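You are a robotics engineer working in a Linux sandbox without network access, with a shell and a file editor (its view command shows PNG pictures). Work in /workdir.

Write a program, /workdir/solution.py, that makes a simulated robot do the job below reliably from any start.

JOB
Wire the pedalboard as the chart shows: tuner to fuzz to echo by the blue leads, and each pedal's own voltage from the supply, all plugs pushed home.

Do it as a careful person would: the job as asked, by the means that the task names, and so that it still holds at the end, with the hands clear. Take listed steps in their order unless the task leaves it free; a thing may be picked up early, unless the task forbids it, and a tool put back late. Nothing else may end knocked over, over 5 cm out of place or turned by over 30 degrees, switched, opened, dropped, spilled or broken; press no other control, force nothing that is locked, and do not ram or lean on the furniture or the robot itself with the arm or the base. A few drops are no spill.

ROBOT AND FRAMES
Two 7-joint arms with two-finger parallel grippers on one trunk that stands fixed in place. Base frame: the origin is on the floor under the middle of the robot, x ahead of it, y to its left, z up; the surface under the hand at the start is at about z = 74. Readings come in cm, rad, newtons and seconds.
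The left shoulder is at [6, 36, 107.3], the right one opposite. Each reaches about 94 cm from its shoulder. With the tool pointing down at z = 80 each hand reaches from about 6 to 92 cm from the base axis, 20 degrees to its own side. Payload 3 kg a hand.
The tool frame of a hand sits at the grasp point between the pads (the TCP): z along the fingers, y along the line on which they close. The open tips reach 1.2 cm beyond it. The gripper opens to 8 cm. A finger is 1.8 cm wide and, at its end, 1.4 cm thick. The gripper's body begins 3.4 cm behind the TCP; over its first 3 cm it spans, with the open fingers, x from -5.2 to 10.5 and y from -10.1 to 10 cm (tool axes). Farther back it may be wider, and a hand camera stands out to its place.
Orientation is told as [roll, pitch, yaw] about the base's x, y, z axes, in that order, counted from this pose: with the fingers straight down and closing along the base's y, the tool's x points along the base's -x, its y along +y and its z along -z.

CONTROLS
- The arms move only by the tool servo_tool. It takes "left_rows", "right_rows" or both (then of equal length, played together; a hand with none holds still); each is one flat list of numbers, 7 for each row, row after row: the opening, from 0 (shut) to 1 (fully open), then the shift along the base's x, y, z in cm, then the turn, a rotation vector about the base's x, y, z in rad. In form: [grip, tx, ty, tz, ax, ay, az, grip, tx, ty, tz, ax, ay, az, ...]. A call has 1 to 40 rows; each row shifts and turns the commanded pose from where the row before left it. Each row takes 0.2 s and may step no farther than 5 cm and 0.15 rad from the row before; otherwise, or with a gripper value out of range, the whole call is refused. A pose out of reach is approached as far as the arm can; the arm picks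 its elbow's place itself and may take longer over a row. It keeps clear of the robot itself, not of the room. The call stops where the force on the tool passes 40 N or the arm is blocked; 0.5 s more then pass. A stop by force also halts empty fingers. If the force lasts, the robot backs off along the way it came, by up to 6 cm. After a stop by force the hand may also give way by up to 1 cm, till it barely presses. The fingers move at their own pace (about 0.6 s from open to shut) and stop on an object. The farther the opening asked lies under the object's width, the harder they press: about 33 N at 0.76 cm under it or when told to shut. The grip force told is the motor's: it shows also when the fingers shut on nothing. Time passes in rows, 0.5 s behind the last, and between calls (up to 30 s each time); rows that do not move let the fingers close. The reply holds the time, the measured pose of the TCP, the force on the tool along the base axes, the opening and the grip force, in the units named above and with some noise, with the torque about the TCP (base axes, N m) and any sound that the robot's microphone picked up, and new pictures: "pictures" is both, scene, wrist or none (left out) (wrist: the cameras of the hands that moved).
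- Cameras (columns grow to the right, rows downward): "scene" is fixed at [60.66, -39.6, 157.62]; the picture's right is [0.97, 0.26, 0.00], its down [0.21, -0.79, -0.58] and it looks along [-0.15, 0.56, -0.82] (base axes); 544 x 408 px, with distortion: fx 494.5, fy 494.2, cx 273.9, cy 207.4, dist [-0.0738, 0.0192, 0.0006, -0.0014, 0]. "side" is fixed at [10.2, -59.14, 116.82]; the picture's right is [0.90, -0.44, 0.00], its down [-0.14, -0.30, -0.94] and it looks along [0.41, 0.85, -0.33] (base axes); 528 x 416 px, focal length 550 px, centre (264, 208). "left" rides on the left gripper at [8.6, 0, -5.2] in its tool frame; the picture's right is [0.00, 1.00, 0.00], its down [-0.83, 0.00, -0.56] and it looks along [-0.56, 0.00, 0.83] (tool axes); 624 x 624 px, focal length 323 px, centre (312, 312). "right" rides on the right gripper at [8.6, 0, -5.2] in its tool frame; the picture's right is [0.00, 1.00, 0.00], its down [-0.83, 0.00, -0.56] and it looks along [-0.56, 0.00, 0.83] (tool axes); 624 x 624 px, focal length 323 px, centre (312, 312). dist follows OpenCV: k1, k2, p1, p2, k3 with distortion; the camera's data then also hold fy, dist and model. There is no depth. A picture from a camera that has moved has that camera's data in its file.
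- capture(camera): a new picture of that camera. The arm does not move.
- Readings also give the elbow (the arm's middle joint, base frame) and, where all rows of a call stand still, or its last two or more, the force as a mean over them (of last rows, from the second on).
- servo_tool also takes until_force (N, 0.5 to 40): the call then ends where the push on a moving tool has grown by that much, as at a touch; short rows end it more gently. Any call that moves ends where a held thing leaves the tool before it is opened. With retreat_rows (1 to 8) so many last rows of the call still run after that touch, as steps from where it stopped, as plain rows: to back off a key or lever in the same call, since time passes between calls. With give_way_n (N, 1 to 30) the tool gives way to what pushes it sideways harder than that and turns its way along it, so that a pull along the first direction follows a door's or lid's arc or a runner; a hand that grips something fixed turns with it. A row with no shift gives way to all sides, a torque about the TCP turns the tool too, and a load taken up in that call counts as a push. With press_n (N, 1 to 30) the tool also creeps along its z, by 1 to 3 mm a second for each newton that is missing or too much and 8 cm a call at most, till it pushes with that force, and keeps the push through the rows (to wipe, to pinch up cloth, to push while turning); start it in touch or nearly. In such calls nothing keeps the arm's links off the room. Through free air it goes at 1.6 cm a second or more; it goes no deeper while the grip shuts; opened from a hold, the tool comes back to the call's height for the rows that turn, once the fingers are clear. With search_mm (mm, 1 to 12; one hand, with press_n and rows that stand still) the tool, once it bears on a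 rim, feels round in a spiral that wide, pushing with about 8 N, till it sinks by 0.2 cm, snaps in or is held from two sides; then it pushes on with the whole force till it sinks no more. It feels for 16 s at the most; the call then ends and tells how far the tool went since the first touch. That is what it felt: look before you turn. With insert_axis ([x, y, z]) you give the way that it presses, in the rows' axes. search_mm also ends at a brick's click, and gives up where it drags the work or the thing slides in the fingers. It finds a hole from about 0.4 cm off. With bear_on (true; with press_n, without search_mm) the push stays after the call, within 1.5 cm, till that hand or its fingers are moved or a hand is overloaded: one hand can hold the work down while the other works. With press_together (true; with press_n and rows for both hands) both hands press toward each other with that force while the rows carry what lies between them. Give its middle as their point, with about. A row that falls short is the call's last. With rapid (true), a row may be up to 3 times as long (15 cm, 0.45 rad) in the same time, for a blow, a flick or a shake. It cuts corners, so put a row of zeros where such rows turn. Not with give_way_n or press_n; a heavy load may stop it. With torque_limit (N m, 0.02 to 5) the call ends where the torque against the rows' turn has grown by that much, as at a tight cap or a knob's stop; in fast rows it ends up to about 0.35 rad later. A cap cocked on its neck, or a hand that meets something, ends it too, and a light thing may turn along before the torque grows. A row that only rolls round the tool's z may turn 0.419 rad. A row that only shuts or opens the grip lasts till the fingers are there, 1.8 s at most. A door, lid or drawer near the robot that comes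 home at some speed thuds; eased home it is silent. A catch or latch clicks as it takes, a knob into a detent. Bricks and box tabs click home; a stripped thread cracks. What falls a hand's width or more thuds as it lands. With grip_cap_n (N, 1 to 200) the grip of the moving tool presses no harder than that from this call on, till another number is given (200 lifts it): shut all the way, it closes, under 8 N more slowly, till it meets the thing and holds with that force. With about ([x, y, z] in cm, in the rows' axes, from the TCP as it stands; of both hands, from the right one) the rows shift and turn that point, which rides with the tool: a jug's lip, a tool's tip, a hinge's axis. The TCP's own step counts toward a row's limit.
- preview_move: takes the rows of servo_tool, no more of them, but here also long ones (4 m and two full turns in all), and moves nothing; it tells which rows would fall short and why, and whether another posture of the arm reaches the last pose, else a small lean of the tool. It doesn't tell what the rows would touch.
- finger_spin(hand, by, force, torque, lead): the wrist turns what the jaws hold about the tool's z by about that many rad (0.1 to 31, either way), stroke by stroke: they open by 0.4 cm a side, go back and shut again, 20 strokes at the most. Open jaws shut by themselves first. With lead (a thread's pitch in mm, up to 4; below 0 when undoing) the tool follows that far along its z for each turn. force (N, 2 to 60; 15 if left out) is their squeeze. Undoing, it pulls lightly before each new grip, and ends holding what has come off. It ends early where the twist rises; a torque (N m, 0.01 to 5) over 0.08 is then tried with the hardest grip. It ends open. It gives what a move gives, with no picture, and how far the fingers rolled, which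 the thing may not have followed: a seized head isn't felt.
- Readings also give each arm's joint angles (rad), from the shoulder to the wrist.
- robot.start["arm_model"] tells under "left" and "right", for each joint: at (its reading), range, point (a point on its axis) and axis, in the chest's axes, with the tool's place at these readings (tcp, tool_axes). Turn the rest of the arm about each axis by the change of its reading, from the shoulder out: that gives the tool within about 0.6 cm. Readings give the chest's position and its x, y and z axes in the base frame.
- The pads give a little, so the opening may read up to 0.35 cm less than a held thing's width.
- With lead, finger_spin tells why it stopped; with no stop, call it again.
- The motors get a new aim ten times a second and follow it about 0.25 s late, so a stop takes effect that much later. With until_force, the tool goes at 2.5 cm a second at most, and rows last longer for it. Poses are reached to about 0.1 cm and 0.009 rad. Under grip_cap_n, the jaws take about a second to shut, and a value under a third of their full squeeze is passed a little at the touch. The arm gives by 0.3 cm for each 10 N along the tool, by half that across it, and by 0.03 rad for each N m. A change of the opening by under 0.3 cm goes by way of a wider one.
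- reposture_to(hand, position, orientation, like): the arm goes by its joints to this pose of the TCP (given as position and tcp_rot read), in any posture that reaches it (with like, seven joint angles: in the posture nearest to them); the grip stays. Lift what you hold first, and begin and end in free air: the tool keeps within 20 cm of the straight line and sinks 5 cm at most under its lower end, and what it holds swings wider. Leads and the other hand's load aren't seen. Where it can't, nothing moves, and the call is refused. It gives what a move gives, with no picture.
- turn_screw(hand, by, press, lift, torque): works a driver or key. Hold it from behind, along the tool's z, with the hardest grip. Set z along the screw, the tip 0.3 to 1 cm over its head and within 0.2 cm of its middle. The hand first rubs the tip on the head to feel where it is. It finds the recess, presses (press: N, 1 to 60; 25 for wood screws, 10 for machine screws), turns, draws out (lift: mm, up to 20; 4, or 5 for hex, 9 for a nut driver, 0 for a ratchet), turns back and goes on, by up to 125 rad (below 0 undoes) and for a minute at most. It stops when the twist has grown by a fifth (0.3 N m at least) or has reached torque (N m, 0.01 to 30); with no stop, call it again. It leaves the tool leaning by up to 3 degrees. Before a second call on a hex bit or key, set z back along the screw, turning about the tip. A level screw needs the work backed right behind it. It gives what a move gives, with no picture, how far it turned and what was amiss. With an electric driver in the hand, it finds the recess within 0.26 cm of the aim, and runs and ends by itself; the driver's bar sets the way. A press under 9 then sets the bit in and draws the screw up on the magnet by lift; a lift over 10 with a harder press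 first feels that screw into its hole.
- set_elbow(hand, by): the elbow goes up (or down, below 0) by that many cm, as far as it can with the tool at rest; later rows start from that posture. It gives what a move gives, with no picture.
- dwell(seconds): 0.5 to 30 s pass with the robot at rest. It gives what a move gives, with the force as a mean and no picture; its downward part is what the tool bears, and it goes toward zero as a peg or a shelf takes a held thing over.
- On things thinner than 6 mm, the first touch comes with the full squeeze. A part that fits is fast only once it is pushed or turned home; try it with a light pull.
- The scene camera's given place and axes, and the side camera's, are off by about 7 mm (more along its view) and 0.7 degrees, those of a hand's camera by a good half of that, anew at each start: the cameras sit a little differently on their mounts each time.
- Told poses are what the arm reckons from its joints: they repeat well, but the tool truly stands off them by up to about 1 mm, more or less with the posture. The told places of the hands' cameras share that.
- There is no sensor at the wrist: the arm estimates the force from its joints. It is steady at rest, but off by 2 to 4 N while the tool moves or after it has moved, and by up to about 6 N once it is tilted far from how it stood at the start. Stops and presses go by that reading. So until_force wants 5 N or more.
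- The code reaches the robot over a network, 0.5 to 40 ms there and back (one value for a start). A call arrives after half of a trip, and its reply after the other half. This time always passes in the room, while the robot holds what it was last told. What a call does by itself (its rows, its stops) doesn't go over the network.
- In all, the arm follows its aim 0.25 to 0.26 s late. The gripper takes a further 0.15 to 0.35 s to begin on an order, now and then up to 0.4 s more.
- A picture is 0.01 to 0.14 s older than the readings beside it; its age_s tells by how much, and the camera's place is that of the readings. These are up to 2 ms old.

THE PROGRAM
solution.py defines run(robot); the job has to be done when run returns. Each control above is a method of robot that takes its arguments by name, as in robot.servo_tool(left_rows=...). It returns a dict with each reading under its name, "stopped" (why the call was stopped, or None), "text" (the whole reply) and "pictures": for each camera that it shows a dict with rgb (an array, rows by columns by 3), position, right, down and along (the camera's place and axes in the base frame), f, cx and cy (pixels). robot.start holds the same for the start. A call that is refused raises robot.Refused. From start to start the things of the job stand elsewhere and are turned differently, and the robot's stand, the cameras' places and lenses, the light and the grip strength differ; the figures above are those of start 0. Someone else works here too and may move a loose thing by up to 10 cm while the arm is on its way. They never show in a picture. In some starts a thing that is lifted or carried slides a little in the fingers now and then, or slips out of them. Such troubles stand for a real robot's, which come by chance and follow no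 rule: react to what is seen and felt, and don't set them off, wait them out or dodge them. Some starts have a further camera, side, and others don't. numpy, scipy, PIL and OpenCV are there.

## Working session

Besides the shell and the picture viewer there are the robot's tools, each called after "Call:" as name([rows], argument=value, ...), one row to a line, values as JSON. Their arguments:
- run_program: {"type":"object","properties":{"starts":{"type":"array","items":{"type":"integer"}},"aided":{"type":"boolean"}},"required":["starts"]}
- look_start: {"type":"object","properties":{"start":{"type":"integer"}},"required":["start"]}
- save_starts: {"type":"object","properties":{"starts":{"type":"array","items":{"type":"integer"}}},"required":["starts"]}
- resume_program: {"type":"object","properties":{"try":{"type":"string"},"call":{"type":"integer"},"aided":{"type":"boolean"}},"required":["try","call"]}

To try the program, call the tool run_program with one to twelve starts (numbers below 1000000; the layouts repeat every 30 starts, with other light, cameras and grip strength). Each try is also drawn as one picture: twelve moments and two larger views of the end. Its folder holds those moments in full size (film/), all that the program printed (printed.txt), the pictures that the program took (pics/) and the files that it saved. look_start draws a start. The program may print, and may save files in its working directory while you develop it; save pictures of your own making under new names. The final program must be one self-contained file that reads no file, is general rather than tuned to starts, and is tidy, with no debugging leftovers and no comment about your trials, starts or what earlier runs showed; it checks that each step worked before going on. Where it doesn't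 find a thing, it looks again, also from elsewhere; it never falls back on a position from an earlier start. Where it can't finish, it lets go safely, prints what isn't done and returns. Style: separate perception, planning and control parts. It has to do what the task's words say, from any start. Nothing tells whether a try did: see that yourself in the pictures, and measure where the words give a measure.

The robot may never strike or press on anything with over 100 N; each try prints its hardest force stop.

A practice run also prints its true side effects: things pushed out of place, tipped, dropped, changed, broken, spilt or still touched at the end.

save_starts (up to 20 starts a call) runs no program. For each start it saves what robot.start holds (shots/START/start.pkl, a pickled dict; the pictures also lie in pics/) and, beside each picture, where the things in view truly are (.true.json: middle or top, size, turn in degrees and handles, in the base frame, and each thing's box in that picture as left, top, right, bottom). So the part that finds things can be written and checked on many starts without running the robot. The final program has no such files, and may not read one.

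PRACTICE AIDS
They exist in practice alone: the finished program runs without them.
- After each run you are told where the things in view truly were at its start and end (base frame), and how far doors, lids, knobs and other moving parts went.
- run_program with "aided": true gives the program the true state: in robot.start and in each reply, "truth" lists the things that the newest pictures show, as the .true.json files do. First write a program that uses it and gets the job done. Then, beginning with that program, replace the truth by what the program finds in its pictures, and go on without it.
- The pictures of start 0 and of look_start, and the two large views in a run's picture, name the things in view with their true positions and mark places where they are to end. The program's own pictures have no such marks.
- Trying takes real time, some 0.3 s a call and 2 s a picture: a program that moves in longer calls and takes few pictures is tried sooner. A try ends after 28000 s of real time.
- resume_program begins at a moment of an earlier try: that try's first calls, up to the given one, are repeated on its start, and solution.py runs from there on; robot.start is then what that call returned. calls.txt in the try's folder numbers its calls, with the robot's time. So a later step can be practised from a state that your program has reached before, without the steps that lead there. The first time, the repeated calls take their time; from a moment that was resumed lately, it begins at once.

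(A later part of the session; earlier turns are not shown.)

Call:
run_program(starts=[254,241,244,234,235,236,237,238,239,240,242,243])

```text
start 254: the program ran to its end; ended at 492 s after 216 calls; force stops 0; side effects: none; picture: runs/046_start254/film.png
truly, at the start (base frame, cm): blue patch lead middle [51.8, 15.6, 74.3]; patch plug middle [49.0, 26.8, 74.7], turned 3.0 degrees; patch plug middle [53.2, 27.1, 74.7], turned 3.0 degrees; blue patch lead middle [69.0, 15.7, 74.3]; patch plug middle [65.7, 4.7, 74.7], turned 153.0 degrees; patch plug middle [62.0, 6.6, 74.7], turned 153.0 degrees; black power lead middle [63.6, 24.4, 74.3]; power plug middle [61.0, 34.5, 74.5], turned 3.0 degrees; power plug middle [65.2, 34.7, 74.5], turned 3.0 degrees; black power lead middle [63.5, 4.6, 74.5]; power plug middle [62.5, -5.6, 74.5], turned 165.0 degrees; power plug middle [58.4, -4.5, 74.5], turned 165.0 degrees; door lever middle [33.9, 60.1, 102.1], turned to -0.0 degrees (shut 0.0, open 40.0); fuse middle [57.5, -13.4, 76.0], turned -90.0 degrees; small valve middle [63.4, -13.4, 78.2], turned -30.0 degrees; rectifier valve middle [69.2, -13.4, 79.4], turned -65.0 degrees
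truly, at the end (base frame, cm): blue patch lead middle [60.6, 16.5, 76.0]; patch plug middle [71.2, 24.3, 77.8], turned -89.0 degrees; patch plug middle [71.2, 9.1, 77.8], turned -90.0 degrees; blue patch lead middle [60.0, 33.8, 76.0]; patch plug middle [71.1, 36.7, 77.8], turned -90.0 degrees; patch plug middle [71.2, 31.5, 77.8], turned -90.0 degrees; black power lead middle [60.8, 12.3, 76.3]; power plug middle [70.6, 18.7, 77.8], turned -90.0 degrees; power plug middle [70.6, 5.5, 77.9], turned -91.0 degrees; black power lead middle [60.9, 21.2, 75.8]; power plug middle [70.5, 27.9, 77.8], turned -89.0 degrees; power plug middle [70.6, 14.7, 77.8], turned -90.0 degrees; door lever middle [33.9, 60.1, 102.1], turned to -0.0 degrees (shut 0.0, open 40.0); door middle [5.0, 60.1, 99.9], turned to 0.0 degrees (shut 0.0, open 100.0)
truly, parts that move: door lever turns from 0 (shut) to 40 (open) degrees: -0 at the start, -0 to -0 on the way, -0 at the end; door turns from 0 (shut) to 100 (open) degrees: 0 at the start, 0 to 0 on the way, 0 at the end
Taking a black plug to a better place with the left hand.
Taking a black cord to a better place with the left hand.
Dragging a blue lead into the open with the left hand.
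Taking a blue plug to echo in with the left hand.
Taking a blue plug to fuzz out with the left hand.
Taking a black plug to supply 9 V with the left hand.
Taking a black plug to fuzz 9 V with the left hand.
Taking a blue plug to fuzz in with the left hand.
Taking a blue plug to tuner out with the left hand.
Taking a black plug to supply 18 V with the left hand.
Taking a black plug to echo 18 V with the left hand.
The pedalboard is wired.

start 241: the program ran to its end; ended at 753 s after 321 calls; force stops 0; side effects: none; picture: runs/046_start241/film.png
truly, at the start (base frame, cm): blue patch lead middle [49.8, 21.6, 74.3]; patch plug middle [48.3, 33.0, 74.7], turned -3.0 degrees; patch plug middle [52.5, 32.8, 74.7], turned -3.0 degrees; blue patch lead middle [66.4, 14.3, 74.4]; patch plug middle [66.4, 2.8, 74.7], turned 170.0 degrees; patch plug middle [62.3, 3.5, 74.7], turned 168.0 degrees; black power lead middle [64.3, 16.1, 74.4]; power plug middle [61.1, 26.3, 74.5], turned 6.0 degrees; power plug middle [65.8, 26.4, 74.6], turned 6.0 degrees; black power lead middle [57.0, 1.2, 74.3]; power plug middle [64.1, -6.4, 74.5], turned -148.0 degrees; power plug middle [60.6, -8.6, 74.5], turned -148.0 degrees; rectifier valve middle [69.2, -18.4, 79.4], turned -65.0 degrees; door lever middle [33.9, 55.1, 102.1], turned to -0.0 degrees (shut 0.0, open 40.0); small valve middle [63.4, -18.4, 78.2], turned -30.0 degrees; power valve middle [75.0, -18.4, 78.7], turned -50.0 degrees
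truly, at the end (base frame, cm): blue patch lead middle [59.5, 12.6, 76.2]; patch plug middle [70.1, 4.8, 77.8], turned -91.0 degrees; blue patch lead middle [59.3, 30.2, 75.9]; patch plug middle [70.4, 32.4, 77.8], turned -90.0 degrees; patch plug middle [70.3, 27.2, 77.8], turned -90.0 degrees; black power lead middle [60.2, 9.0, 76.7]; power plug middle [69.5, 1.2, 77.9], turned 89.0 degrees; power plug middle [69.6, 14.3, 77.9], turned 93.0 degrees; black power lead middle [60.0, 17.2, 75.8]; power plug middle [69.7, 23.6, 77.8], turned -90.0 degrees; power plug middle [69.6, 10.4, 77.8], turned -91.0 degrees; door lever middle [33.9, 55.1, 102.1], turned to -0.0 degrees (shut 0.0, open 40.0); door middle [5.0, 55.1, 99.9], turned to 0.0 degrees (shut 0.0, open 100.0)
truly, parts that move: door lever turns from 0 (shut) to 40 (open) degrees: -0 at the start, -0 to -0 on the way, -0 at the end; door turns from 0 (shut) to 100 (open) degrees: 0 at the start, 0 to 0 on the way, 0 at the end
Taking a black cord to a better place with the left hand.
Taking a blue cord to a better place with the left hand.
Taking a blue plug to tuner out with the left hand.
Taking a blue plug to fuzz in with the left hand.
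Taking a black plug to fuzz 9 V with the left hand.
Taking a black plug to supply 9 V with the left hand.
Taking a blue plug to a better place with the left hand.
Taking a black plug to a better place with the left hand.
Taking a blue plug to fuzz out with the left hand.
Taking a blue plug to echo in with the left hand.
Taking a black plug to echo 18 V with the left hand.
Laying the lead in echo 18 V again with the left hand.
Taking a black cord to a better place with the left hand.
Taking a black plug to supply 18 V with the left hand.
Taking a black plug to echo 18 V with the left hand.
The pedalboard is wired.

start 244: the program ran to its end; ended at 449 s after 207 calls; force stops 0; side effects: none; picture: runs/046_start244/film.png
truly, at the start (base frame, cm): blue patch lead middle [49.2, 25.1, 74.3]; patch plug middle [50.0, 36.6, 74.7], turned -15.0 degrees; patch plug middle [54.1, 35.5, 74.7], turned -15.0 degrees; blue patch lead middle [65.1, 1.0, 74.3]; patch plug middle [64.5, -10.6, 74.7], turned 166.0 degrees; patch plug middle [60.4, -9.6, 74.7], turned 166.0 degrees; black power lead middle [56.7, 15.9, 74.3]; power plug middle [58.4, 26.5, 74.5], turned -21.0 degrees; power plug middle [62.9, 24.2, 74.5], turned -26.0 degrees; black power lead middle [53.8, 8.9, 74.4]; power plug middle [54.3, -1.9, 74.5], turned 171.0 degrees; power plug middle [49.1, -0.2, 74.5], turned 169.0 degrees; door lever middle [33.9, 55.1, 102.1], turned to -0.0 degrees (shut 0.0, open 40.0); rectifier valve middle [69.2, -18.4, 79.4], turned -65.0 degrees; small valve middle [63.4, -18.4, 78.2], turned -30.0 degrees; small valve middle [63.4, -23.6, 78.2], turned -70.0 degrees
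truly, at the end (base frame, cm): blue patch lead middle [54.1, 29.2, 76.0]; patch plug middle [65.1, 32.7, 77.8], turned -87.0 degrees; patch plug middle [65.4, 27.5, 77.8], turned -87.0 degrees; blue patch lead middle [55.6, 12.3, 76.0]; patch plug middle [65.8, 20.3, 77.8], turned -86.0 degrees; patch plug middle [66.6, 5.2, 77.8], turned -87.0 degrees; black power lead middle [55.7, 16.9, 75.8]; power plug middle [65.0, 23.9, 77.8], turned -87.0 degrees; power plug middle [65.7, 10.7, 77.8], turned -87.0 degrees; black power lead middle [56.2, 8.1, 76.0]; power plug middle [65.5, 14.7, 77.8], turned -86.0 degrees; power plug middle [66.2, 1.5, 77.8], turned -87.0 degrees; door lever middle [33.9, 55.1, 102.1], turned to -0.0 degrees (shut 0.0, open 40.0); door middle [5.0, 55.1, 99.9], turned to 0.0 degrees (shut 0.0, open 100.0)
truly, parts that move: door lever turns from 0 (shut) to 40 (open) degrees: -0 at the start, -0 to -0 on the way, -0 at the end; door turns from 0 (shut) to 100 (open) degrees: 0 at the start, 0 to 0 on the way, 0 at the end
Taking a black plug to fuzz 9 V with the left hand.
Taking a black plug to supply 9 V with the left hand.
Taking a black plug to a better place with the left hand.
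Taking a blue plug to fuzz out with the left hand.
Taking a blue plug to echo in with the left hand.
Taking a blue plug to fuzz in with the left hand.
Taking a blue plug to tuner out with the left hand.
Taking a black plug to supply 18 V with the left hand.
Pushing the plug in supply 18 V home.
Taking a black plug to echo 18 V with the left hand.
The pedalboard is wired.

start 234: the program ran to its end; ended at 453 s after 204 calls; force stops 0; side effects: none; picture: runs/046_start234/film.png
truly, at the start (base frame, cm): blue patch lead middle [57.1, 15.7, 74.6]; patch plug middle [53.5, 26.6, 74.7], turned 8.0 degrees; patch plug middle [57.7, 27.3, 74.7], turned 7.0 degrees; blue patch lead middle [66.9, 1.5, 74.3]; patch plug middle [66.3, -10.1, 74.7], turned 167.0 degrees; patch plug middle [62.2, -9.1, 74.7], turned 167.0 degrees; black power lead middle [65.6, 25.8, 74.3]; power plug middle [61.7, 35.5, 74.5], turned 10.0 degrees; power plug middle [65.9, 36.2, 74.5], turned 10.0 degrees; black power lead middle [58.1, 9.8, 74.3]; power plug middle [57.3, -0.6, 74.5], turned 164.0 degrees; power plug middle [53.3, 0.5, 74.5], turned 164.0 degrees; small valve middle [68.4, -18.4, 78.2], turned -30.0 degrees; rectifier valve middle [74.2, -18.4, 79.4], turned -65.0 degrees; small valve middle [68.4, -23.6, 78.2], turned -70.0 degrees; fuse middle [62.5, -18.4, 76.0], turned -90.0 degrees
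truly, at the end (base frame, cm): blue patch lead middle [58.1, 24.8, 76.1]; patch plug middle [69.3, 27.5, 77.8], turned -91.0 degrees; patch plug middle [69.3, 22.3, 77.8], turned -91.0 degrees; blue patch lead middle [58.5, 7.4, 76.0]; patch plug middle [69.2, 15.1, 77.8], turned -90.0 degrees; patch plug middle [69.0, -0.1, 77.8], turned -91.0 degrees; black power lead middle [58.8, 3.4, 76.2]; power plug middle [68.5, 9.5, 77.9], turned -91.0 degrees; power plug middle [68.4, -3.7, 77.8], turned -90.0 degrees; black power lead middle [58.9, 12.0, 75.9]; power plug middle [68.6, 18.7, 77.8], turned -90.0 degrees; power plug middle [68.5, 5.5, 77.8], turned -90.0 degrees; door lever middle [38.9, 55.1, 102.1], turned to -0.0 degrees (shut 0.0, open 40.0); door middle [10.0, 55.1, 99.9], turned to 0.0 degrees (shut 0.0, open 100.0)
truly, parts that move: door lever turns from 0 (shut) to 40 (open) degrees: -0 at the start, -0 to -0 on the way, -0 at the end; door turns from 0 (shut) to 100 (open) degrees: 0 at the start, 0 to 0 on the way, 0 at the end
Dragging a blue lead into the open with the left hand.
Taking a blue plug to fuzz in with the left hand.
Taking a blue plug to tuner out with the left hand.
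Taking a blue plug to echo in with the left hand.
Taking a blue plug to fuzz out with the left hand.
Pushing the plug in fuzz out home.
Taking a black plug to supply 9 V with the left hand.
Taking a black plug to fuzz 9 V with the left hand.
Taking a black plug to supply 18 V with the left hand.
Taking a black plug to echo 18 V with the left hand.
The pedalboard is wired.

start 235: the program ran to its end; ended at 454 s after 220 calls; force stops 0; side effects: none; picture: runs/046_start235/film.png
truly, at the start (base frame, cm): blue patch lead middle [53.1, 9.6, 74.3]; patch plug middle [49.9, 20.6, 74.7], turned 5.0 degrees; patch plug middle [54.1, 21.1, 74.7], turned 6.0 degrees; blue patch lead middle [62.8, 9.6, 74.4]; patch plug middle [62.7, -1.8, 74.7], turned 169.0 degrees; patch plug middle [58.5, -1.2, 74.7], turned 169.0 degrees; black power lead middle [63.0, 22.6, 74.3]; power plug middle [56.4, 31.0, 74.5], turned 32.0 degrees; power plug middle [60.3, 32.5, 74.5], turned 26.0 degrees; black power lead middle [50.2, 9.2, 74.4]; power plug middle [50.6, -0.9, 74.6], turned 168.0 degrees; power plug middle [47.2, -0.9, 74.5], turned 175.0 degrees; door lever middle [33.9, 55.1, 102.1], turned to -0.0 degrees (shut 0.0, open 40.0); fuse middle [57.5, -18.4, 76.0], turned -90.0 degrees; small valve middle [63.4, -18.4, 78.2], turned -30.0 degrees; pilot bulb middle [57.5, -23.6, 76.5], turned -90.0 degrees
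truly, at the end (base frame, cm): blue patch lead middle [57.0, 10.8, 76.0]; patch plug middle [68.2, 17.5, 77.8], turned -95.0 degrees; patch plug middle [66.8, 2.4, 77.8], turned -96.0 degrees; blue patch lead middle [58.0, 28.4, 76.0]; patch plug middle [69.4, 29.8, 77.8], turned -95.0 degrees; patch plug middle [68.9, 24.6, 77.8], turned -95.0 degrees; black power lead middle [56.9, 6.6, 76.1]; power plug middle [67.1, 11.9, 77.8], turned -95.0 degrees; power plug middle [65.9, -1.2, 77.8], turned -95.0 degrees; black power lead middle [57.7, 15.1, 76.2]; power plug middle [66.7, 8.0, 77.8], turned 85.0 degrees; power plug middle [67.9, 21.1, 77.8], turned 85.0 degrees; door lever middle [33.9, 55.1, 102.1], turned to -0.0 degrees (shut 0.0, open 40.0); door middle [5.0, 55.1, 99.9], turned to 0.0 degrees (shut 0.0, open 100.0)
truly, parts that move: door lever turns from 0 (shut) to 40 (open) degrees: -0 at the start, -0 to -0 on the way, -0 at the end; door turns from 0 (shut) to 100 (open) degrees: 0 at the start, 0 to 0 on the way, 0 at the end
Taking a blue cord to a better place with the right hand.
Taking a blue plug to echo in with the left hand.
Taking a blue plug to fuzz out with the left hand.
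Taking a black plug to supply 9 V with the left hand.
Taking a black plug to fuzz 9 V with the left hand.
Taking a black plug to supply 18 V with the left hand.
Taking a black plug to echo 18 V with the left hand.
Taking a blue plug to fuzz in with the left hand.
Taking a blue plug to tuner out with the left hand.
The pedalboard is wired.

start 236: the program ran to its end; ended at 525 s after 250 calls; force stops 0; side effects: none; picture: runs/046_start236/film.png
truly, at the start (base frame, cm): blue patch lead middle [59.7, 21.6, 74.7]; patch plug middle [54.9, 31.6, 74.7], turned 20.0 degrees; patch plug middle [58.7, 33.3, 74.7], turned 20.0 degrees; blue patch lead middle [64.8, 4.0, 74.3]; patch plug middle [67.5, -7.3, 74.7], turned -176.0 degrees; patch plug middle [63.4, -7.4, 74.7], turned -178.0 degrees; black power lead middle [59.4, 14.7, 74.5]; power plug middle [63.1, 25.2, 74.5], turned -29.0 degrees; power plug middle [67.2, 21.2, 74.5], turned -34.0 degrees; black power lead middle [57.2, 11.0, 74.3]; power plug middle [56.3, 1.4, 74.5], turned 159.0 degrees; power plug middle [54.6, 0.5, 74.5], turned 174.0 degrees; door lever middle [38.9, 55.1, 102.1], turned to -0.0 degrees (shut 0.0, open 40.0); small valve middle [68.4, -18.4, 78.2], turned -30.0 degrees; fuse middle [62.5, -18.4, 76.0], turned -90.0 degrees; pilot bulb middle [62.5, -23.6, 76.5], turned -90.0 degrees
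truly, at the end (base frame, cm): blue patch lead middle [62.3, 23.2, 76.1]; patch plug middle [73.5, 24.4, 77.8], turned -93.0 degrees; patch plug middle [73.2, 19.2, 77.8], turned -93.0 degrees; blue patch lead middle [61.8, 5.2, 76.1]; patch plug middle [72.8, 12.0, 77.8], turned -92.0 degrees; patch plug middle [72.0, -3.1, 77.8], turned -93.0 degrees; black power lead middle [61.9, 0.5, 76.0]; power plug middle [71.9, 6.5, 77.8], turned -93.0 degrees; power plug middle [71.2, -6.7, 77.8], turned -93.0 degrees; black power lead middle [62.4, 9.3, 75.7]; power plug middle [72.4, 15.6, 77.8], turned -92.0 degrees; power plug middle [71.7, 2.5, 77.8], turned -93.0 degrees; door lever middle [38.9, 55.1, 102.1], turned to -0.0 degrees (shut 0.0, open 40.0); door middle [10.0, 55.1, 99.9], turned to 0.0 degrees (shut 0.0, open 100.0)
truly, parts that move: door lever turns from 0 (shut) to 40 (open) degrees: -0 at the start, -0 to -0 on the way, -0 at the end; door turns from 0 (shut) to 100 (open) degrees: 0 at the start, 0 to 0 on the way, 0 at the end
Taking a blue cord to a better place with the left hand.
Taking a blue plug to a better place with the left hand.
Taking a black plug to fuzz 9 V with the left hand.
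Trouble: the fingers shut to 0.59 cm, not to 1.05 cm
Taking a black plug to fuzz 9 V with the left hand.
Taking a black plug to supply 9 V with the left hand.
Taking a blue plug to fuzz out with the left hand.
Taking a blue plug to echo in with the left hand.
Taking a black plug to supply 18 V with the left hand.
Taking a black plug to echo 18 V with the left hand.
Taking a blue plug to fuzz in with the left hand.
Taking a blue plug to tuner out with the left hand.
Pushing the plug in fuzz 9 V home.
The pedalboard is wired.

start 237: the program ran to its end; ended at 420 s after 201 calls; force stops 0; side effects: none; picture: runs/046_start237/film.png
truly, at the start (base frame, cm): blue patch lead middle [45.2, 19.1, 74.3]; patch plug middle [44.1, 30.6, 74.7], turned -5.0 degrees; patch plug middle [48.3, 30.2, 74.7], turned -5.0 degrees; blue patch lead middle [58.9, 3.3, 74.3]; patch plug middle [57.7, -8.2, 74.7], turned 163.0 degrees; patch plug middle [53.7, -7.0, 74.7], turned 163.0 degrees; black power lead middle [53.5, 22.7, 74.3]; power plug middle [53.3, 33.1, 74.5], turned -10.0 degrees; power plug middle [57.5, 32.4, 74.5], turned -10.0 degrees; black power lead middle [49.7, -1.6, 74.3]; power plug middle [47.2, -11.7, 74.5], turned 155.0 degrees; power plug middle [43.4, -9.9, 74.5], turned 155.0 degrees; small valve middle [58.4, -18.4, 78.2], turned -30.0 degrees; fuse middle [52.5, -18.4, 76.0], turned -90.0 degrees; rectifier valve middle [64.2, -18.4, 79.4], turned -65.0 degrees; pilot bulb middle [52.5, -23.6, 76.5], turned -90.0 degrees
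truly, at the end (base frame, cm): blue patch lead middle [50.0, 26.1, 76.0]; patch plug middle [61.1, 29.1, 77.8], turned -89.0 degrees; patch plug middle [61.2, 23.9, 77.8], turned -89.0 degrees; blue patch lead middle [50.9, 8.9, 76.0]; patch plug middle [61.4, 16.7, 77.8], turned -88.0 degrees; patch plug middle [61.8, 1.6, 77.8], turned -89.0 degrees; black power lead middle [51.3, 4.3, 76.1]; power plug middle [60.9, 11.1, 77.8], turned -89.0 degrees; power plug middle [61.2, -2.0, 77.8], turned -90.0 degrees; black power lead middle [51.1, 13.2, 76.0]; power plug middle [60.7, 20.3, 77.8], turned -89.0 degrees; power plug middle [61.0, 7.1, 77.9], turned -89.0 degrees; door lever middle [28.9, 55.1, 102.1], turned to -0.0 degrees (shut 0.0, open 40.0); pilot bulb middle [52.5, -23.6, 76.5], turned -90.0 degrees; amplifier chassis middle [62.0, -45.0, 79.9], turned -90.0 degrees; small valve middle [58.4, -23.6, 78.2], turned -70.0 degrees
truly, parts that move: door lever turns from 0 (shut) to 40 (open) degrees: -0 at the start, -0 to -0 on the way, -0 at the end
Taking a blue plug to echo in with the left hand.
Taking a blue plug to fuzz out with the left hand.
Taking a black plug to supply 18 V with the left hand.
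Taking a black plug to echo 18 V with the right hand.
Trouble: the plug is not where it was seen
Taking a black plug to echo 18 V with the left hand.
Trouble: the plug is not where it was seen
Taking a black plug to echo 18 V with the left hand.
Taking a blue plug to fuzz in with the left hand.
Taking a blue plug to tuner out with the left hand.
Taking a black plug to supply 9 V with the left hand.
Taking a black plug to fuzz 9 V with the left hand.
The pedalboard is wired.

start 238: the program ran to its end; ended at 435 s after 205 calls; force stops 0; side effects: none; picture: runs/046_start238/film.png
truly, at the start (base frame, cm): blue patch lead middle [47.5, 23.0, 74.3]; patch plug middle [49.9, 34.3, 74.7], turned -23.0 degrees; patch plug middle [53.8, 32.7, 74.7], turned -23.0 degrees; blue patch lead middle [64.8, 1.9, 74.3]; patch plug middle [62.2, -9.4, 74.7], turned 156.0 degrees; patch plug middle [58.4, -7.7, 74.7], turned 156.0 degrees; black power lead middle [62.2, 24.2, 74.3]; power plug middle [59.1, 34.2, 74.5], turned 6.0 degrees; power plug middle [63.2, 34.6, 74.5], turned 6.0 degrees; black power lead middle [52.3, 6.6, 74.3]; power plug middle [54.1, -3.7, 74.5], turned 178.0 degrees; power plug middle [49.9, -3.5, 74.5], turned 178.0 degrees; door lever middle [33.9, 55.1, 102.1], turned to -0.0 degrees (shut 0.0, open 40.0); fuse middle [57.5, -18.4, 76.0], turned -90.0 degrees; small valve middle [63.4, -18.4, 78.2], turned -30.0 degrees; pilot bulb middle [57.5, -23.6, 76.5], turned -90.0 degrees
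truly, at the end (base frame, cm): blue patch lead middle [55.5, 27.4, 76.0]; patch plug middle [66.5, 30.7, 77.8], turned -87.0 degrees; patch plug middle [66.7, 25.5, 77.8], turned -88.0 degrees; blue patch lead middle [56.7, 10.2, 75.9]; patch plug middle [67.0, 18.3, 77.8], turned -87.0 degrees; patch plug middle [67.6, 3.1, 77.8], turned -88.0 degrees; black power lead middle [58.1, 5.9, 77.1]; power plug middle [67.1, -0.5, 77.8], turned -87.0 degrees; power plug middle [66.6, 12.7, 77.9], turned 95.0 degrees; black power lead middle [56.8, 14.6, 76.1]; power plug middle [66.2, 21.8, 77.8], turned -87.0 degrees; power plug middle [66.7, 8.7, 77.8], turned -88.0 degrees; door lever middle [33.9, 55.1, 102.1], turned to -0.0 degrees (shut 0.0, open 40.0); door middle [5.0, 55.1, 99.9], turned to 0.0 degrees (shut 0.0, open 100.0)
truly, parts that move: door lever turns from 0 (shut) to 40 (open) degrees: -0 at the start, -0 to -0 on the way, -0 at the end; door turns from 0 (shut) to 100 (open) degrees: 0 at the start, 0 to 0 on the way, 0 at the end
Taking a black cord to a better place with the left hand.
Taking a blue plug to echo in with the left hand.
Taking a blue plug to fuzz out with the left hand.
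Taking a black plug to supply 9 V with the left hand.
Taking a black plug to fuzz 9 V with the left hand.
Taking a black plug to supply 18 V with the left hand.
Taking a black plug to echo 18 V with the left hand.
Taking a blue plug to fuzz in with the left hand.
Taking a blue plug to tuner out with the left hand.
The pedalboard is wired.

start 239: the program ran to its end; ended at 458 s after 222 calls; force stops 0; side effects: none; picture: runs/046_start239/film.png
truly, at the start (base frame, cm): blue patch lead middle [59.4, 18.5, 74.5]; patch plug middle [55.1, 29.3, 74.7], turned 12.0 degrees; patch plug middle [59.0, 29.8, 74.7], turned 12.0 degrees; blue patch lead middle [64.1, 12.2, 74.4]; patch plug middle [66.7, 0.9, 74.7], turned -178.0 degrees; patch plug middle [62.5, 0.8, 74.7], turned -179.0 degrees; black power lead middle [64.7, 27.0, 74.3]; power plug middle [63.0, 37.4, 74.5], turned -2.0 degrees; power plug middle [67.2, 37.2, 74.5], turned -2.0 degrees; black power lead middle [57.6, 4.3, 74.3]; power plug middle [57.9, -6.2, 74.5], turned 170.0 degrees; power plug middle [53.8, -5.5, 74.5], turned 170.0 degrees; door lever middle [38.9, 60.1, 102.1], turned to -0.0 degrees (shut 0.0, open 40.0); fuse middle [62.5, -13.4, 76.0], turned -90.0 degrees; pilot bulb middle [62.5, -18.6, 76.5], turned -90.0 degrees; small valve middle [68.4, -13.4, 78.2], turned -30.0 degrees
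truly, at the end (base frame, cm): blue patch lead middle [62.2, 14.7, 76.0]; patch plug middle [71.6, 24.0, 77.8], turned -81.0 degrees; patch plug middle [73.8, 9.0, 77.8], turned -82.0 degrees; blue patch lead middle [59.1, 31.9, 76.0]; patch plug middle [69.7, 36.3, 77.8], turned -82.0 degrees; patch plug middle [70.5, 31.1, 77.8], turned -81.0 degrees; black power lead middle [63.1, 10.7, 76.0]; power plug middle [71.6, 18.3, 77.8], turned -81.0 degrees; power plug middle [73.7, 5.3, 77.8], turned -82.0 degrees; black power lead middle [61.9, 19.1, 76.0]; power plug middle [70.4, 27.5, 77.8], turned -82.0 degrees; power plug middle [72.3, 14.4, 77.9], turned -81.0 degrees; door lever middle [38.9, 60.1, 102.1], turned to -0.0 degrees (shut 0.0, open 40.0); door middle [10.0, 60.1, 99.9], turned to 0.0 degrees (shut 0.0, open 100.0)
truly, parts that move: door lever turns from 0 (shut) to 40 (open) degrees: -0 at the start, -0 to -0 on the way, -0 at the end; door turns from 0 (shut) to 100 (open) degrees: 0 at the start, 0 to 0 on the way, 0 at the end
Taking a black cord to a better place with the left hand.
Trouble: something is in the way of the fingers
Taking a blue cord to a better place with the left hand.
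Taking a blue plug to echo in with the left hand.
Taking a blue plug to fuzz out with the left hand.
Taking a black plug to supply 18 V with the left hand.
Taking a black plug to echo 18 V with the left hand.
Taking a blue plug to fuzz in with the left hand.
Taking a blue plug to tuner out with the left hand.
Taking a black plug to supply 9 V with the left hand.
Taking a black plug to fuzz 9 V with the left hand.
The pedalboard is wired.

start 240: the program ran to its end; ended at 736 s after 324 calls; force stops 0; side effects: none; picture: runs/046_start240/film.png
truly, at the start (base frame, cm): blue patch lead middle [43.2, 17.2, 74.3]; patch plug middle [39.0, 28.0, 74.7], turned 10.0 degrees; patch plug middle [43.2, 28.7, 74.7], turned 11.0 degrees; blue patch lead middle [48.1, 3.1, 74.4]; patch plug middle [50.8, -8.1, 74.7], turned -176.0 degrees; patch plug middle [46.7, -8.4, 74.7], turned -176.0 degrees; black power lead middle [51.3, 13.9, 74.3]; power plug middle [47.4, 23.6, 74.5], turned 10.0 degrees; power plug middle [51.6, 24.3, 74.5], turned 10.0 degrees; black power lead middle [37.8, 9.6, 74.3]; power plug middle [44.4, 1.5, 74.5], turned -152.0 degrees; power plug middle [40.7, -0.4, 74.5], turned -152.0 degrees; rectifier valve middle [59.2, -18.4, 79.4], turned -65.0 degrees; door lever middle [23.9, 55.1, 102.1], turned to -0.0 degrees (shut 0.0, open 40.0); small valve middle [53.4, -18.4, 78.2], turned -30.0 degrees; power valve middle [65.0, -18.4, 78.7], turned -50.0 degrees
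truly, at the end (base frame, cm): blue patch lead middle [48.8, 28.3, 76.0]; patch plug middle [60.2, 29.3, 77.8], turned -99.0 degrees; patch plug middle [59.4, 24.2, 77.8], turned -99.0 degrees; blue patch lead middle [46.7, 11.1, 76.0]; patch plug middle [58.3, 17.1, 77.8], turned -98.0 degrees; patch plug middle [56.0, 2.1, 77.8], turned -99.0 degrees; black power lead middle [46.3, 6.6, 76.0]; power plug middle [56.8, 11.6, 77.9], turned -99.0 degrees; power plug middle [54.9, -1.4, 77.8], turned -99.0 degrees; black power lead middle [47.6, 15.5, 76.1]; power plug middle [58.2, 20.7, 77.8], turned -98.0 degrees; power plug middle [56.3, 7.7, 77.8], turned -99.0 degrees; door lever middle [23.9, 55.1, 102.1], turned to -0.0 degrees (shut 0.0, open 40.0); amplifier chassis middle [57.0, -45.0, 79.9], turned -90.0 degrees; pilot bulb middle [47.5, -23.6, 76.5], turned -90.0 degrees; small valve middle [53.4, -23.6, 78.2], turned -70.0 degrees
truly, parts that move: door lever turns from 0 (shut) to 40 (open) degrees: -0 at the start, -0 to -0 on the way, -0 at the end
Taking a blue plug to a better place with the left hand.
Taking a blue plug to echo in with the left hand.
Taking a blue plug to fuzz out with the left hand.
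Taking a black plug to supply 9 V with the left hand.
Taking a black plug to fuzz 9 V with the left hand.
Raking a black lead away from the board with the left hand.
Taking a blue plug to fuzz in with the left hand.
Taking a blue plug to tuner out with the left hand.
Taking a black plug to supply 18 V with the left hand.
Trouble: there is no room for the fingers
Unplugging tuner out to make way for another lead.
Laying the lead in fuzz in again with the left hand.
Taking a blue plug to fuzz in with the left hand.
Taking a blue plug to tuner out with the left hand.
Taking a black plug to echo 18 V with the left hand.
Laying the lead in echo 18 V again with the left hand.
Taking a black plug to supply 18 V with the left hand.
Taking a black plug to echo 18 V with the left hand.
The pedalboard is wired.

start 242: the program ran to its end; ended at 662 s after 282 calls; force stops 0; side effects: none; picture: runs/046_start242/film.png
truly, at the start (base frame, cm): blue patch lead middle [38.5, 25.1, 74.3]; patch plug middle [39.0, 36.6, 74.7], turned -13.0 degrees; patch plug middle [43.1, 35.7, 74.7], turned -13.0 degrees; blue patch lead middle [43.5, 5.1, 74.7]; patch plug middle [52.0, -2.6, 74.7], turned -141.0 degrees; patch plug middle [48.7, -5.3, 74.7], turned -141.0 degrees; black power lead middle [50.1, 26.6, 74.3]; power plug middle [48.8, 37.0, 74.5], turned -4.0 degrees; power plug middle [53.0, 36.7, 74.5], turned -4.0 degrees; black power lead middle [43.6, 10.2, 74.3]; power plug middle [41.8, -0.1, 74.5], turned 158.0 degrees; power plug middle [37.9, 1.5, 74.5], turned 158.0 degrees; door lever middle [23.9, 55.1, 102.1], turned to -0.0 degrees (shut 0.0, open 40.0); small valve middle [53.4, -18.4, 78.2], turned -30.0 degrees; fuse middle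 [47.5, -18.4, 76.0], turned -90.0 degrees; rectifier valve middle [59.2, -18.4, 79.4], turned -65.0 degrees
truly, at the end (base frame, cm): blue patch lead middle [48.8, 24.9, 76.0]; patch plug middle [60.1, 26.5, 77.8], turned -96.0 degrees; patch plug middle [59.6, 21.3, 77.8], turned -96.0 degrees; blue patch lead middle [47.5, 7.8, 76.1]; patch plug middle [58.9, 14.2, 77.8], turned -96.0 degrees; patch plug middle [57.3, -0.9, 77.8], turned -96.0 degrees; black power lead middle [48.3, 12.1, 76.0]; power plug middle [57.3, 4.7, 77.8], turned -96.0 degrees; black power lead middle [49.9, 2.7, 78.7]; power plug middle [57.7, 8.7, 77.8], turned -89.0 degrees; power plug middle [56.3, -4.5, 77.9], turned -98.0 degrees; door lever middle [23.9, 55.1, 102.1], turned to -0.0 degrees (shut 0.0, open 40.0); amplifier chassis middle [57.0, -45.0, 79.9], turned -90.0 degrees; pilot bulb middle [47.5, -23.6, 76.5], turned -90.0 degrees; small valve middle [53.4, -23.6, 78.2], turned -70.0 degrees; fuse middle [47.5, -18.4, 76.0], turned -90.0 degrees
truly, parts that move: door lever turns from 0 (shut) to 40 (open) degrees: -0 at the start, -0 to -0 on the way, -0 at the end
Taking a blue plug to echo in with the left hand.
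Taking a blue plug to fuzz out with the left hand.
Taking a black plug to supply 9 V with the left hand.
Taking a black plug to fuzz 9 V with the left hand.
Taking a blue plug to fuzz in with the left hand.
Taking a blue plug to tuner out with the left hand.
Taking a black plug to supply 18 V with the left hand.
Laying the lead in supply 18 V again with the left hand.
Laying the lead in supply 18 V again with the left hand.
Taking a black plug to supply 18 V with the left hand.
Laying the lead in supply 18 V again with the left hand.
Taking a black plug to supply 18 V with the left hand.
Taking a black plug to echo 18 V with the left hand.
Trouble: the fingers shut to 0.64 cm, not to 1.05 cm
Taking a black plug to echo 18 V with the left hand.
The pedalboard is wired.

start 243: the program ran to its end; ended at 728 s after 322 calls; force stops 0; side effects: none; picture: runs/046_start243/film.png
truly, at the start (base frame, cm): blue patch lead middle [49.5, 21.2, 74.3]; patch plug middle [48.8, 32.7, 74.7], turned -7.0 degrees; patch plug middle [52.9, 32.2, 74.7], turned -7.0 degrees; blue patch lead middle [56.0, 6.8, 74.8]; patch plug middle [62.7, -2.8, 74.7], turned 42.0 degrees; patch plug middle [59.8, -2.8, 74.8], turned 11.0 degrees; black power lead middle [61.1, 16.1, 74.4]; power plug middle [57.5, 25.5, 74.6], turned 8.0 degrees; power plug middle [61.3, 27.0, 74.5], turned 8.0 degrees; black power lead middle [57.1, 8.0, 74.4]; power plug middle [54.6, -2.0, 74.5], turned 158.0 degrees; power plug middle [50.9, -0.6, 74.5], turned 156.0 degrees; door lever middle [33.9, 60.1, 102.1], turned to -0.0 degrees (shut 0.0, open 40.0); fuse middle [57.5, -13.4, 76.0], turned -90.0 degrees; small valve middle [63.4, -13.4, 78.2], turned -30.0 degrees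; pilot bulb middle [57.5, -18.6, 76.5], turned -90.0 degrees
truly, at the end (base frame, cm): blue patch lead middle [59.0, 15.6, 76.0]; patch plug middle [69.2, 23.9, 77.8], turned -87.0 degrees; patch plug middle [70.0, 8.8, 77.8], turned -88.0 degrees; blue patch lead middle [57.6, 33.0, 76.4]; patch plug middle [68.8, 31.1, 77.8], turned 93.0 degrees; patch plug middle [68.5, 36.3, 77.8], turned 93.0 degrees; black power lead middle [59.2, 19.6, 76.6]; power plug middle [69.1, 14.3, 77.8], turned 93.0 degrees; power plug middle [68.4, 27.5, 77.8], turned 93.0 degrees; black power lead middle [59.6, 11.8, 75.9]; power plug middle [68.9, 18.3, 77.8], turned -87.0 degrees; power plug middle [69.5, 5.1, 77.9], turned -89.0 degrees; door lever middle [33.9, 60.1, 102.1], turned to -0.0 degrees (shut 0.0, open 40.0); door middle [5.0, 60.1, 99.9], turned to 0.0 degrees (shut 0.0, open 100.0)
truly, parts that move: door lever turns from 0 (shut) to 40 (open) degrees: -0 at the start, -0 to -0 on the way, -0 at the end; door turns from 0 (shut) to 100 (open) degrees: 0 at the start, 0 to 0 on the way, 0 at the end
Taking a blue plug to echo in with the left hand.
Taking a blue plug to fuzz out with the left hand.
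Taking a black plug to a better place with the left hand.
Taking a black plug to supply 9 V with the left hand.
Taking a black plug to fuzz 9 V with the left hand.
Taking a blue cord to a better place with the left hand.
Taking a blue plug to fuzz in with the left hand.
Taking a blue plug to tuner out with the left hand.
Unplugging fuzz 9 V to make way for another lead.
Laying the lead in supply 9 V again with the left hand.
Taking a black cord to a better place with the left hand.
Taking a black plug to supply 18 V with the left hand.
Taking a black plug to echo 18 V with the left hand.
Taking a black plug to supply 9 V with the left hand.
Taking a black plug to fuzz 9 V with the left hand.
The pedalboard is wired.
```

```bash
cd /workdir && ls runs/046_start242 runs/046_start242/film; head -5 runs/046_start242/calls.txt | cut -c1-250; for d in runs/046_start*; do echo $d $(grep -c -i -E "leant|blocked|thud|force passed|struck" $d/calls.txt) ; done; grep -i -h -E "leant|blocked|thud" runs/046_start*/calls.txt | cut -c1-250 | head -20; echo; grep -i -h -E "leant|blocked|thud" runs/044_start224/calls.txt | cut -c1-250
```

```text
runs/046_start242:
calls.txt
film
film.png
pics
printed.txt
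solution.py

runs/046_start242/film:
00_0s.png
01_28s.png
02_60s.png
03_83s.png
04_111s.png
05_148s.png
06_202s.png
07_265s.png
08_343s.png
09_426s.png
10_557s.png
11_662s.png
1 2.4 s servo_tool
2 4.7 s servo_tool
3 4.7 s capture
4 6.6 s servo_tool
5 6.6 s capture
runs/046_start234 0
runs/046_start235 0
runs/046_start236 0
runs/046_start237 0
runs/046_start238 0
runs/046_start239 0
runs/046_start240 0
runs/046_start241 0
runs/046_start242 0
runs/046_start243 0
runs/046_start244 0
runs/046_start254 0
```

View /workdir/runs/046_start242/film.png

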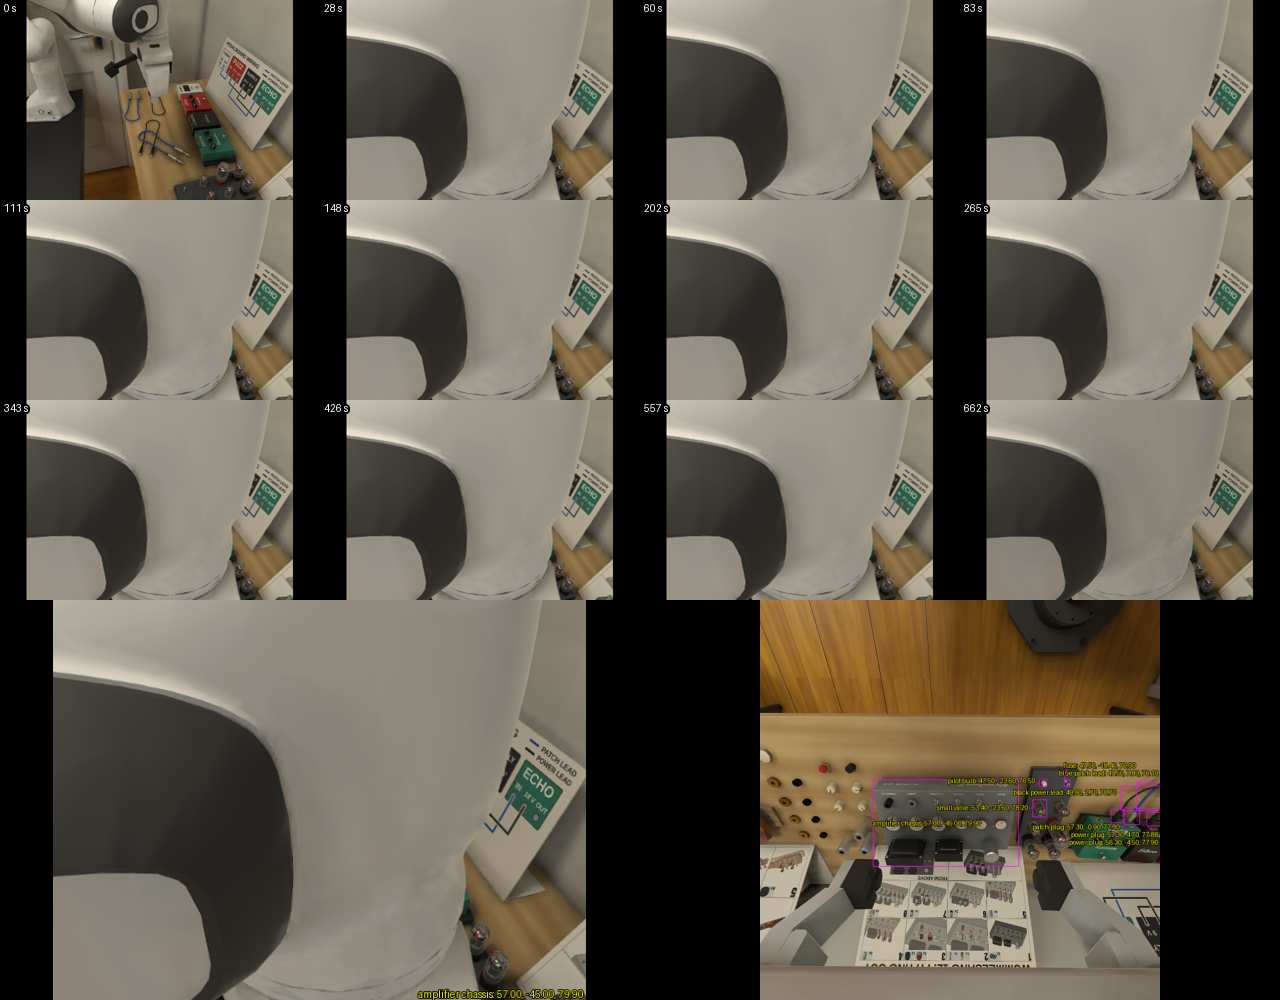

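View /workdir/runs/046_start241/film.png

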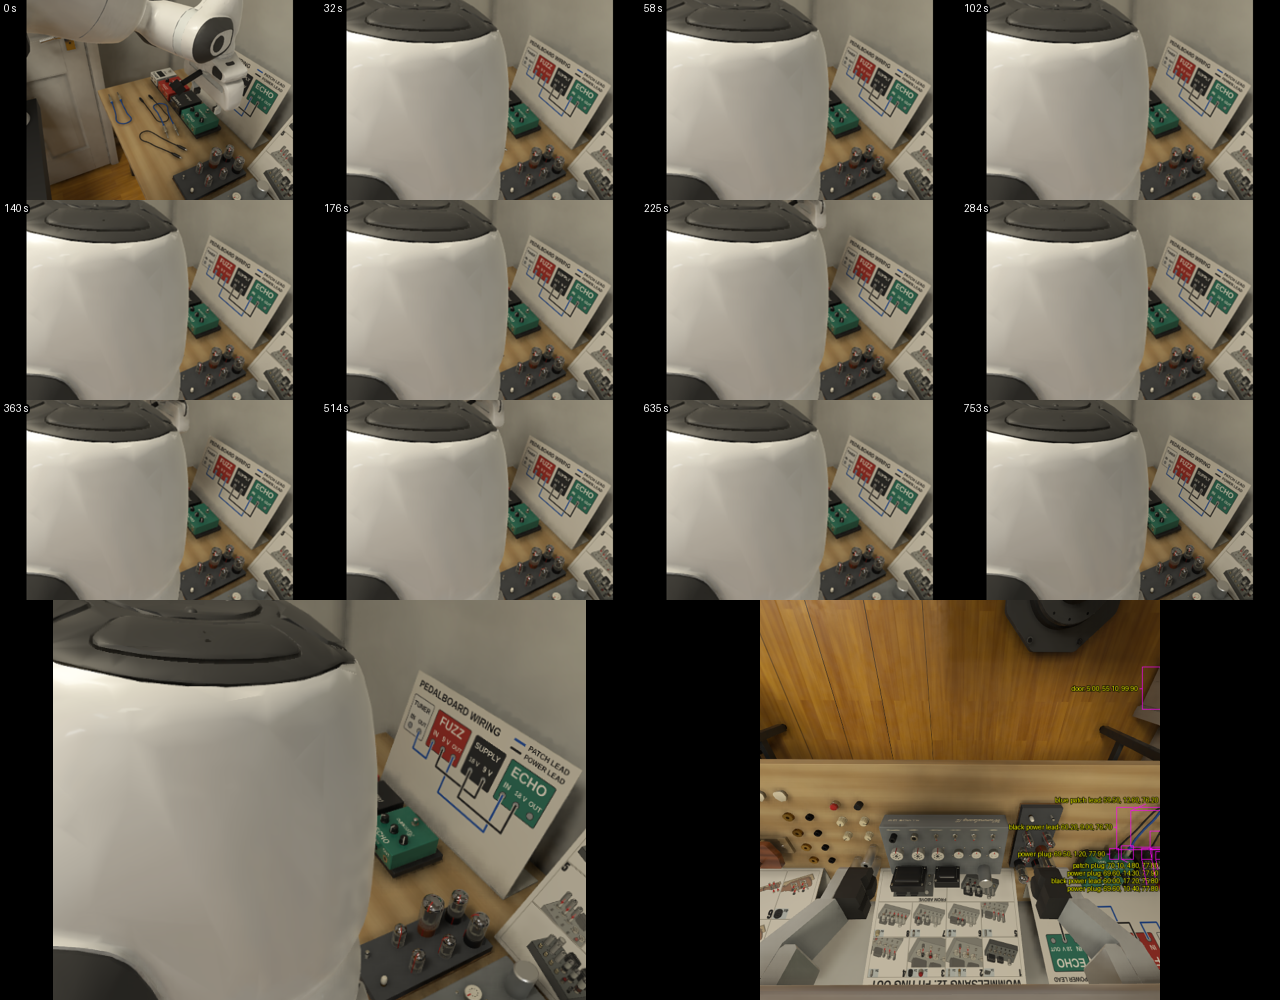

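```bash
cd /workdir && ls runs/046_start242/pics | tail -22 | tr '\n' ' '; cat > tmp/last.py <<'EOF'
import sys,glob
from PIL import Image,ImageDraw
runs=sys.argv[1:]
W=400
sheet=Image.new('RGB',(W*4,300*len(runs)))
for i,r in enumerate(runs):
    ps=sorted(p for p in glob.glob(f'runs/{r}/pics/*.png') if 'left' in p or 'right' in p)[-8:]
    for j,p in enumerate(ps[0::2]):
        im=Image.open(p).convert('RGB').crop((112,130,512,430))
        ImageDraw.Draw(im).text((4,4),r+' '+p.split('/')[-1],fill='yellow')
        sheet.paste(im,(W*j,300*i))
sheet.save('tmp/a.png')
EOF
python tmp/last.py 046_start241 046_start242 044_start227; python - <<'EOF'
from PIL import Image
import glob
ps=sorted(glob.glob('/workdir/runs/046_start242/pics/*.png'))[:6]; print(ps)
im=Image.open('/workdir/runs/046_start242/film/00_0s.png'); print(im.size)
w,h=im.size
im.crop((int(w*.68),int(h*.15),w,int(h*.75))).resize((int(w*.32)*4,int(h*.6)*4),Image.LANCZOS).save('/workdir/tmp/b.png')
EOF
```

```text
296_left.json 296_left.png 298_left.json 298_left.png 305_left.json 305_left.png 312_left.json 312_left.png 314_left.json 314_left.png 317_left.json 317_left.png 319_left.json 319_left.png 321_left.json 321_left.png 323_left.json 323_left.png 325_left.json 325_left.png 327_left.json 327_left.png ['/workdir/runs/046_start242/pics/000_left.png', '/workdir/runs/046_start242/pics/000_right.png', '/workdir/runs/046_start242/pics/000_scene.png', '/workdir/runs/046_start242/pics/000_side.png', '/workdir/runs/046_start242/pics/003_left.png', '/workdir/runs/046_start242/pics/006_left.png']
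(640, 400)
```

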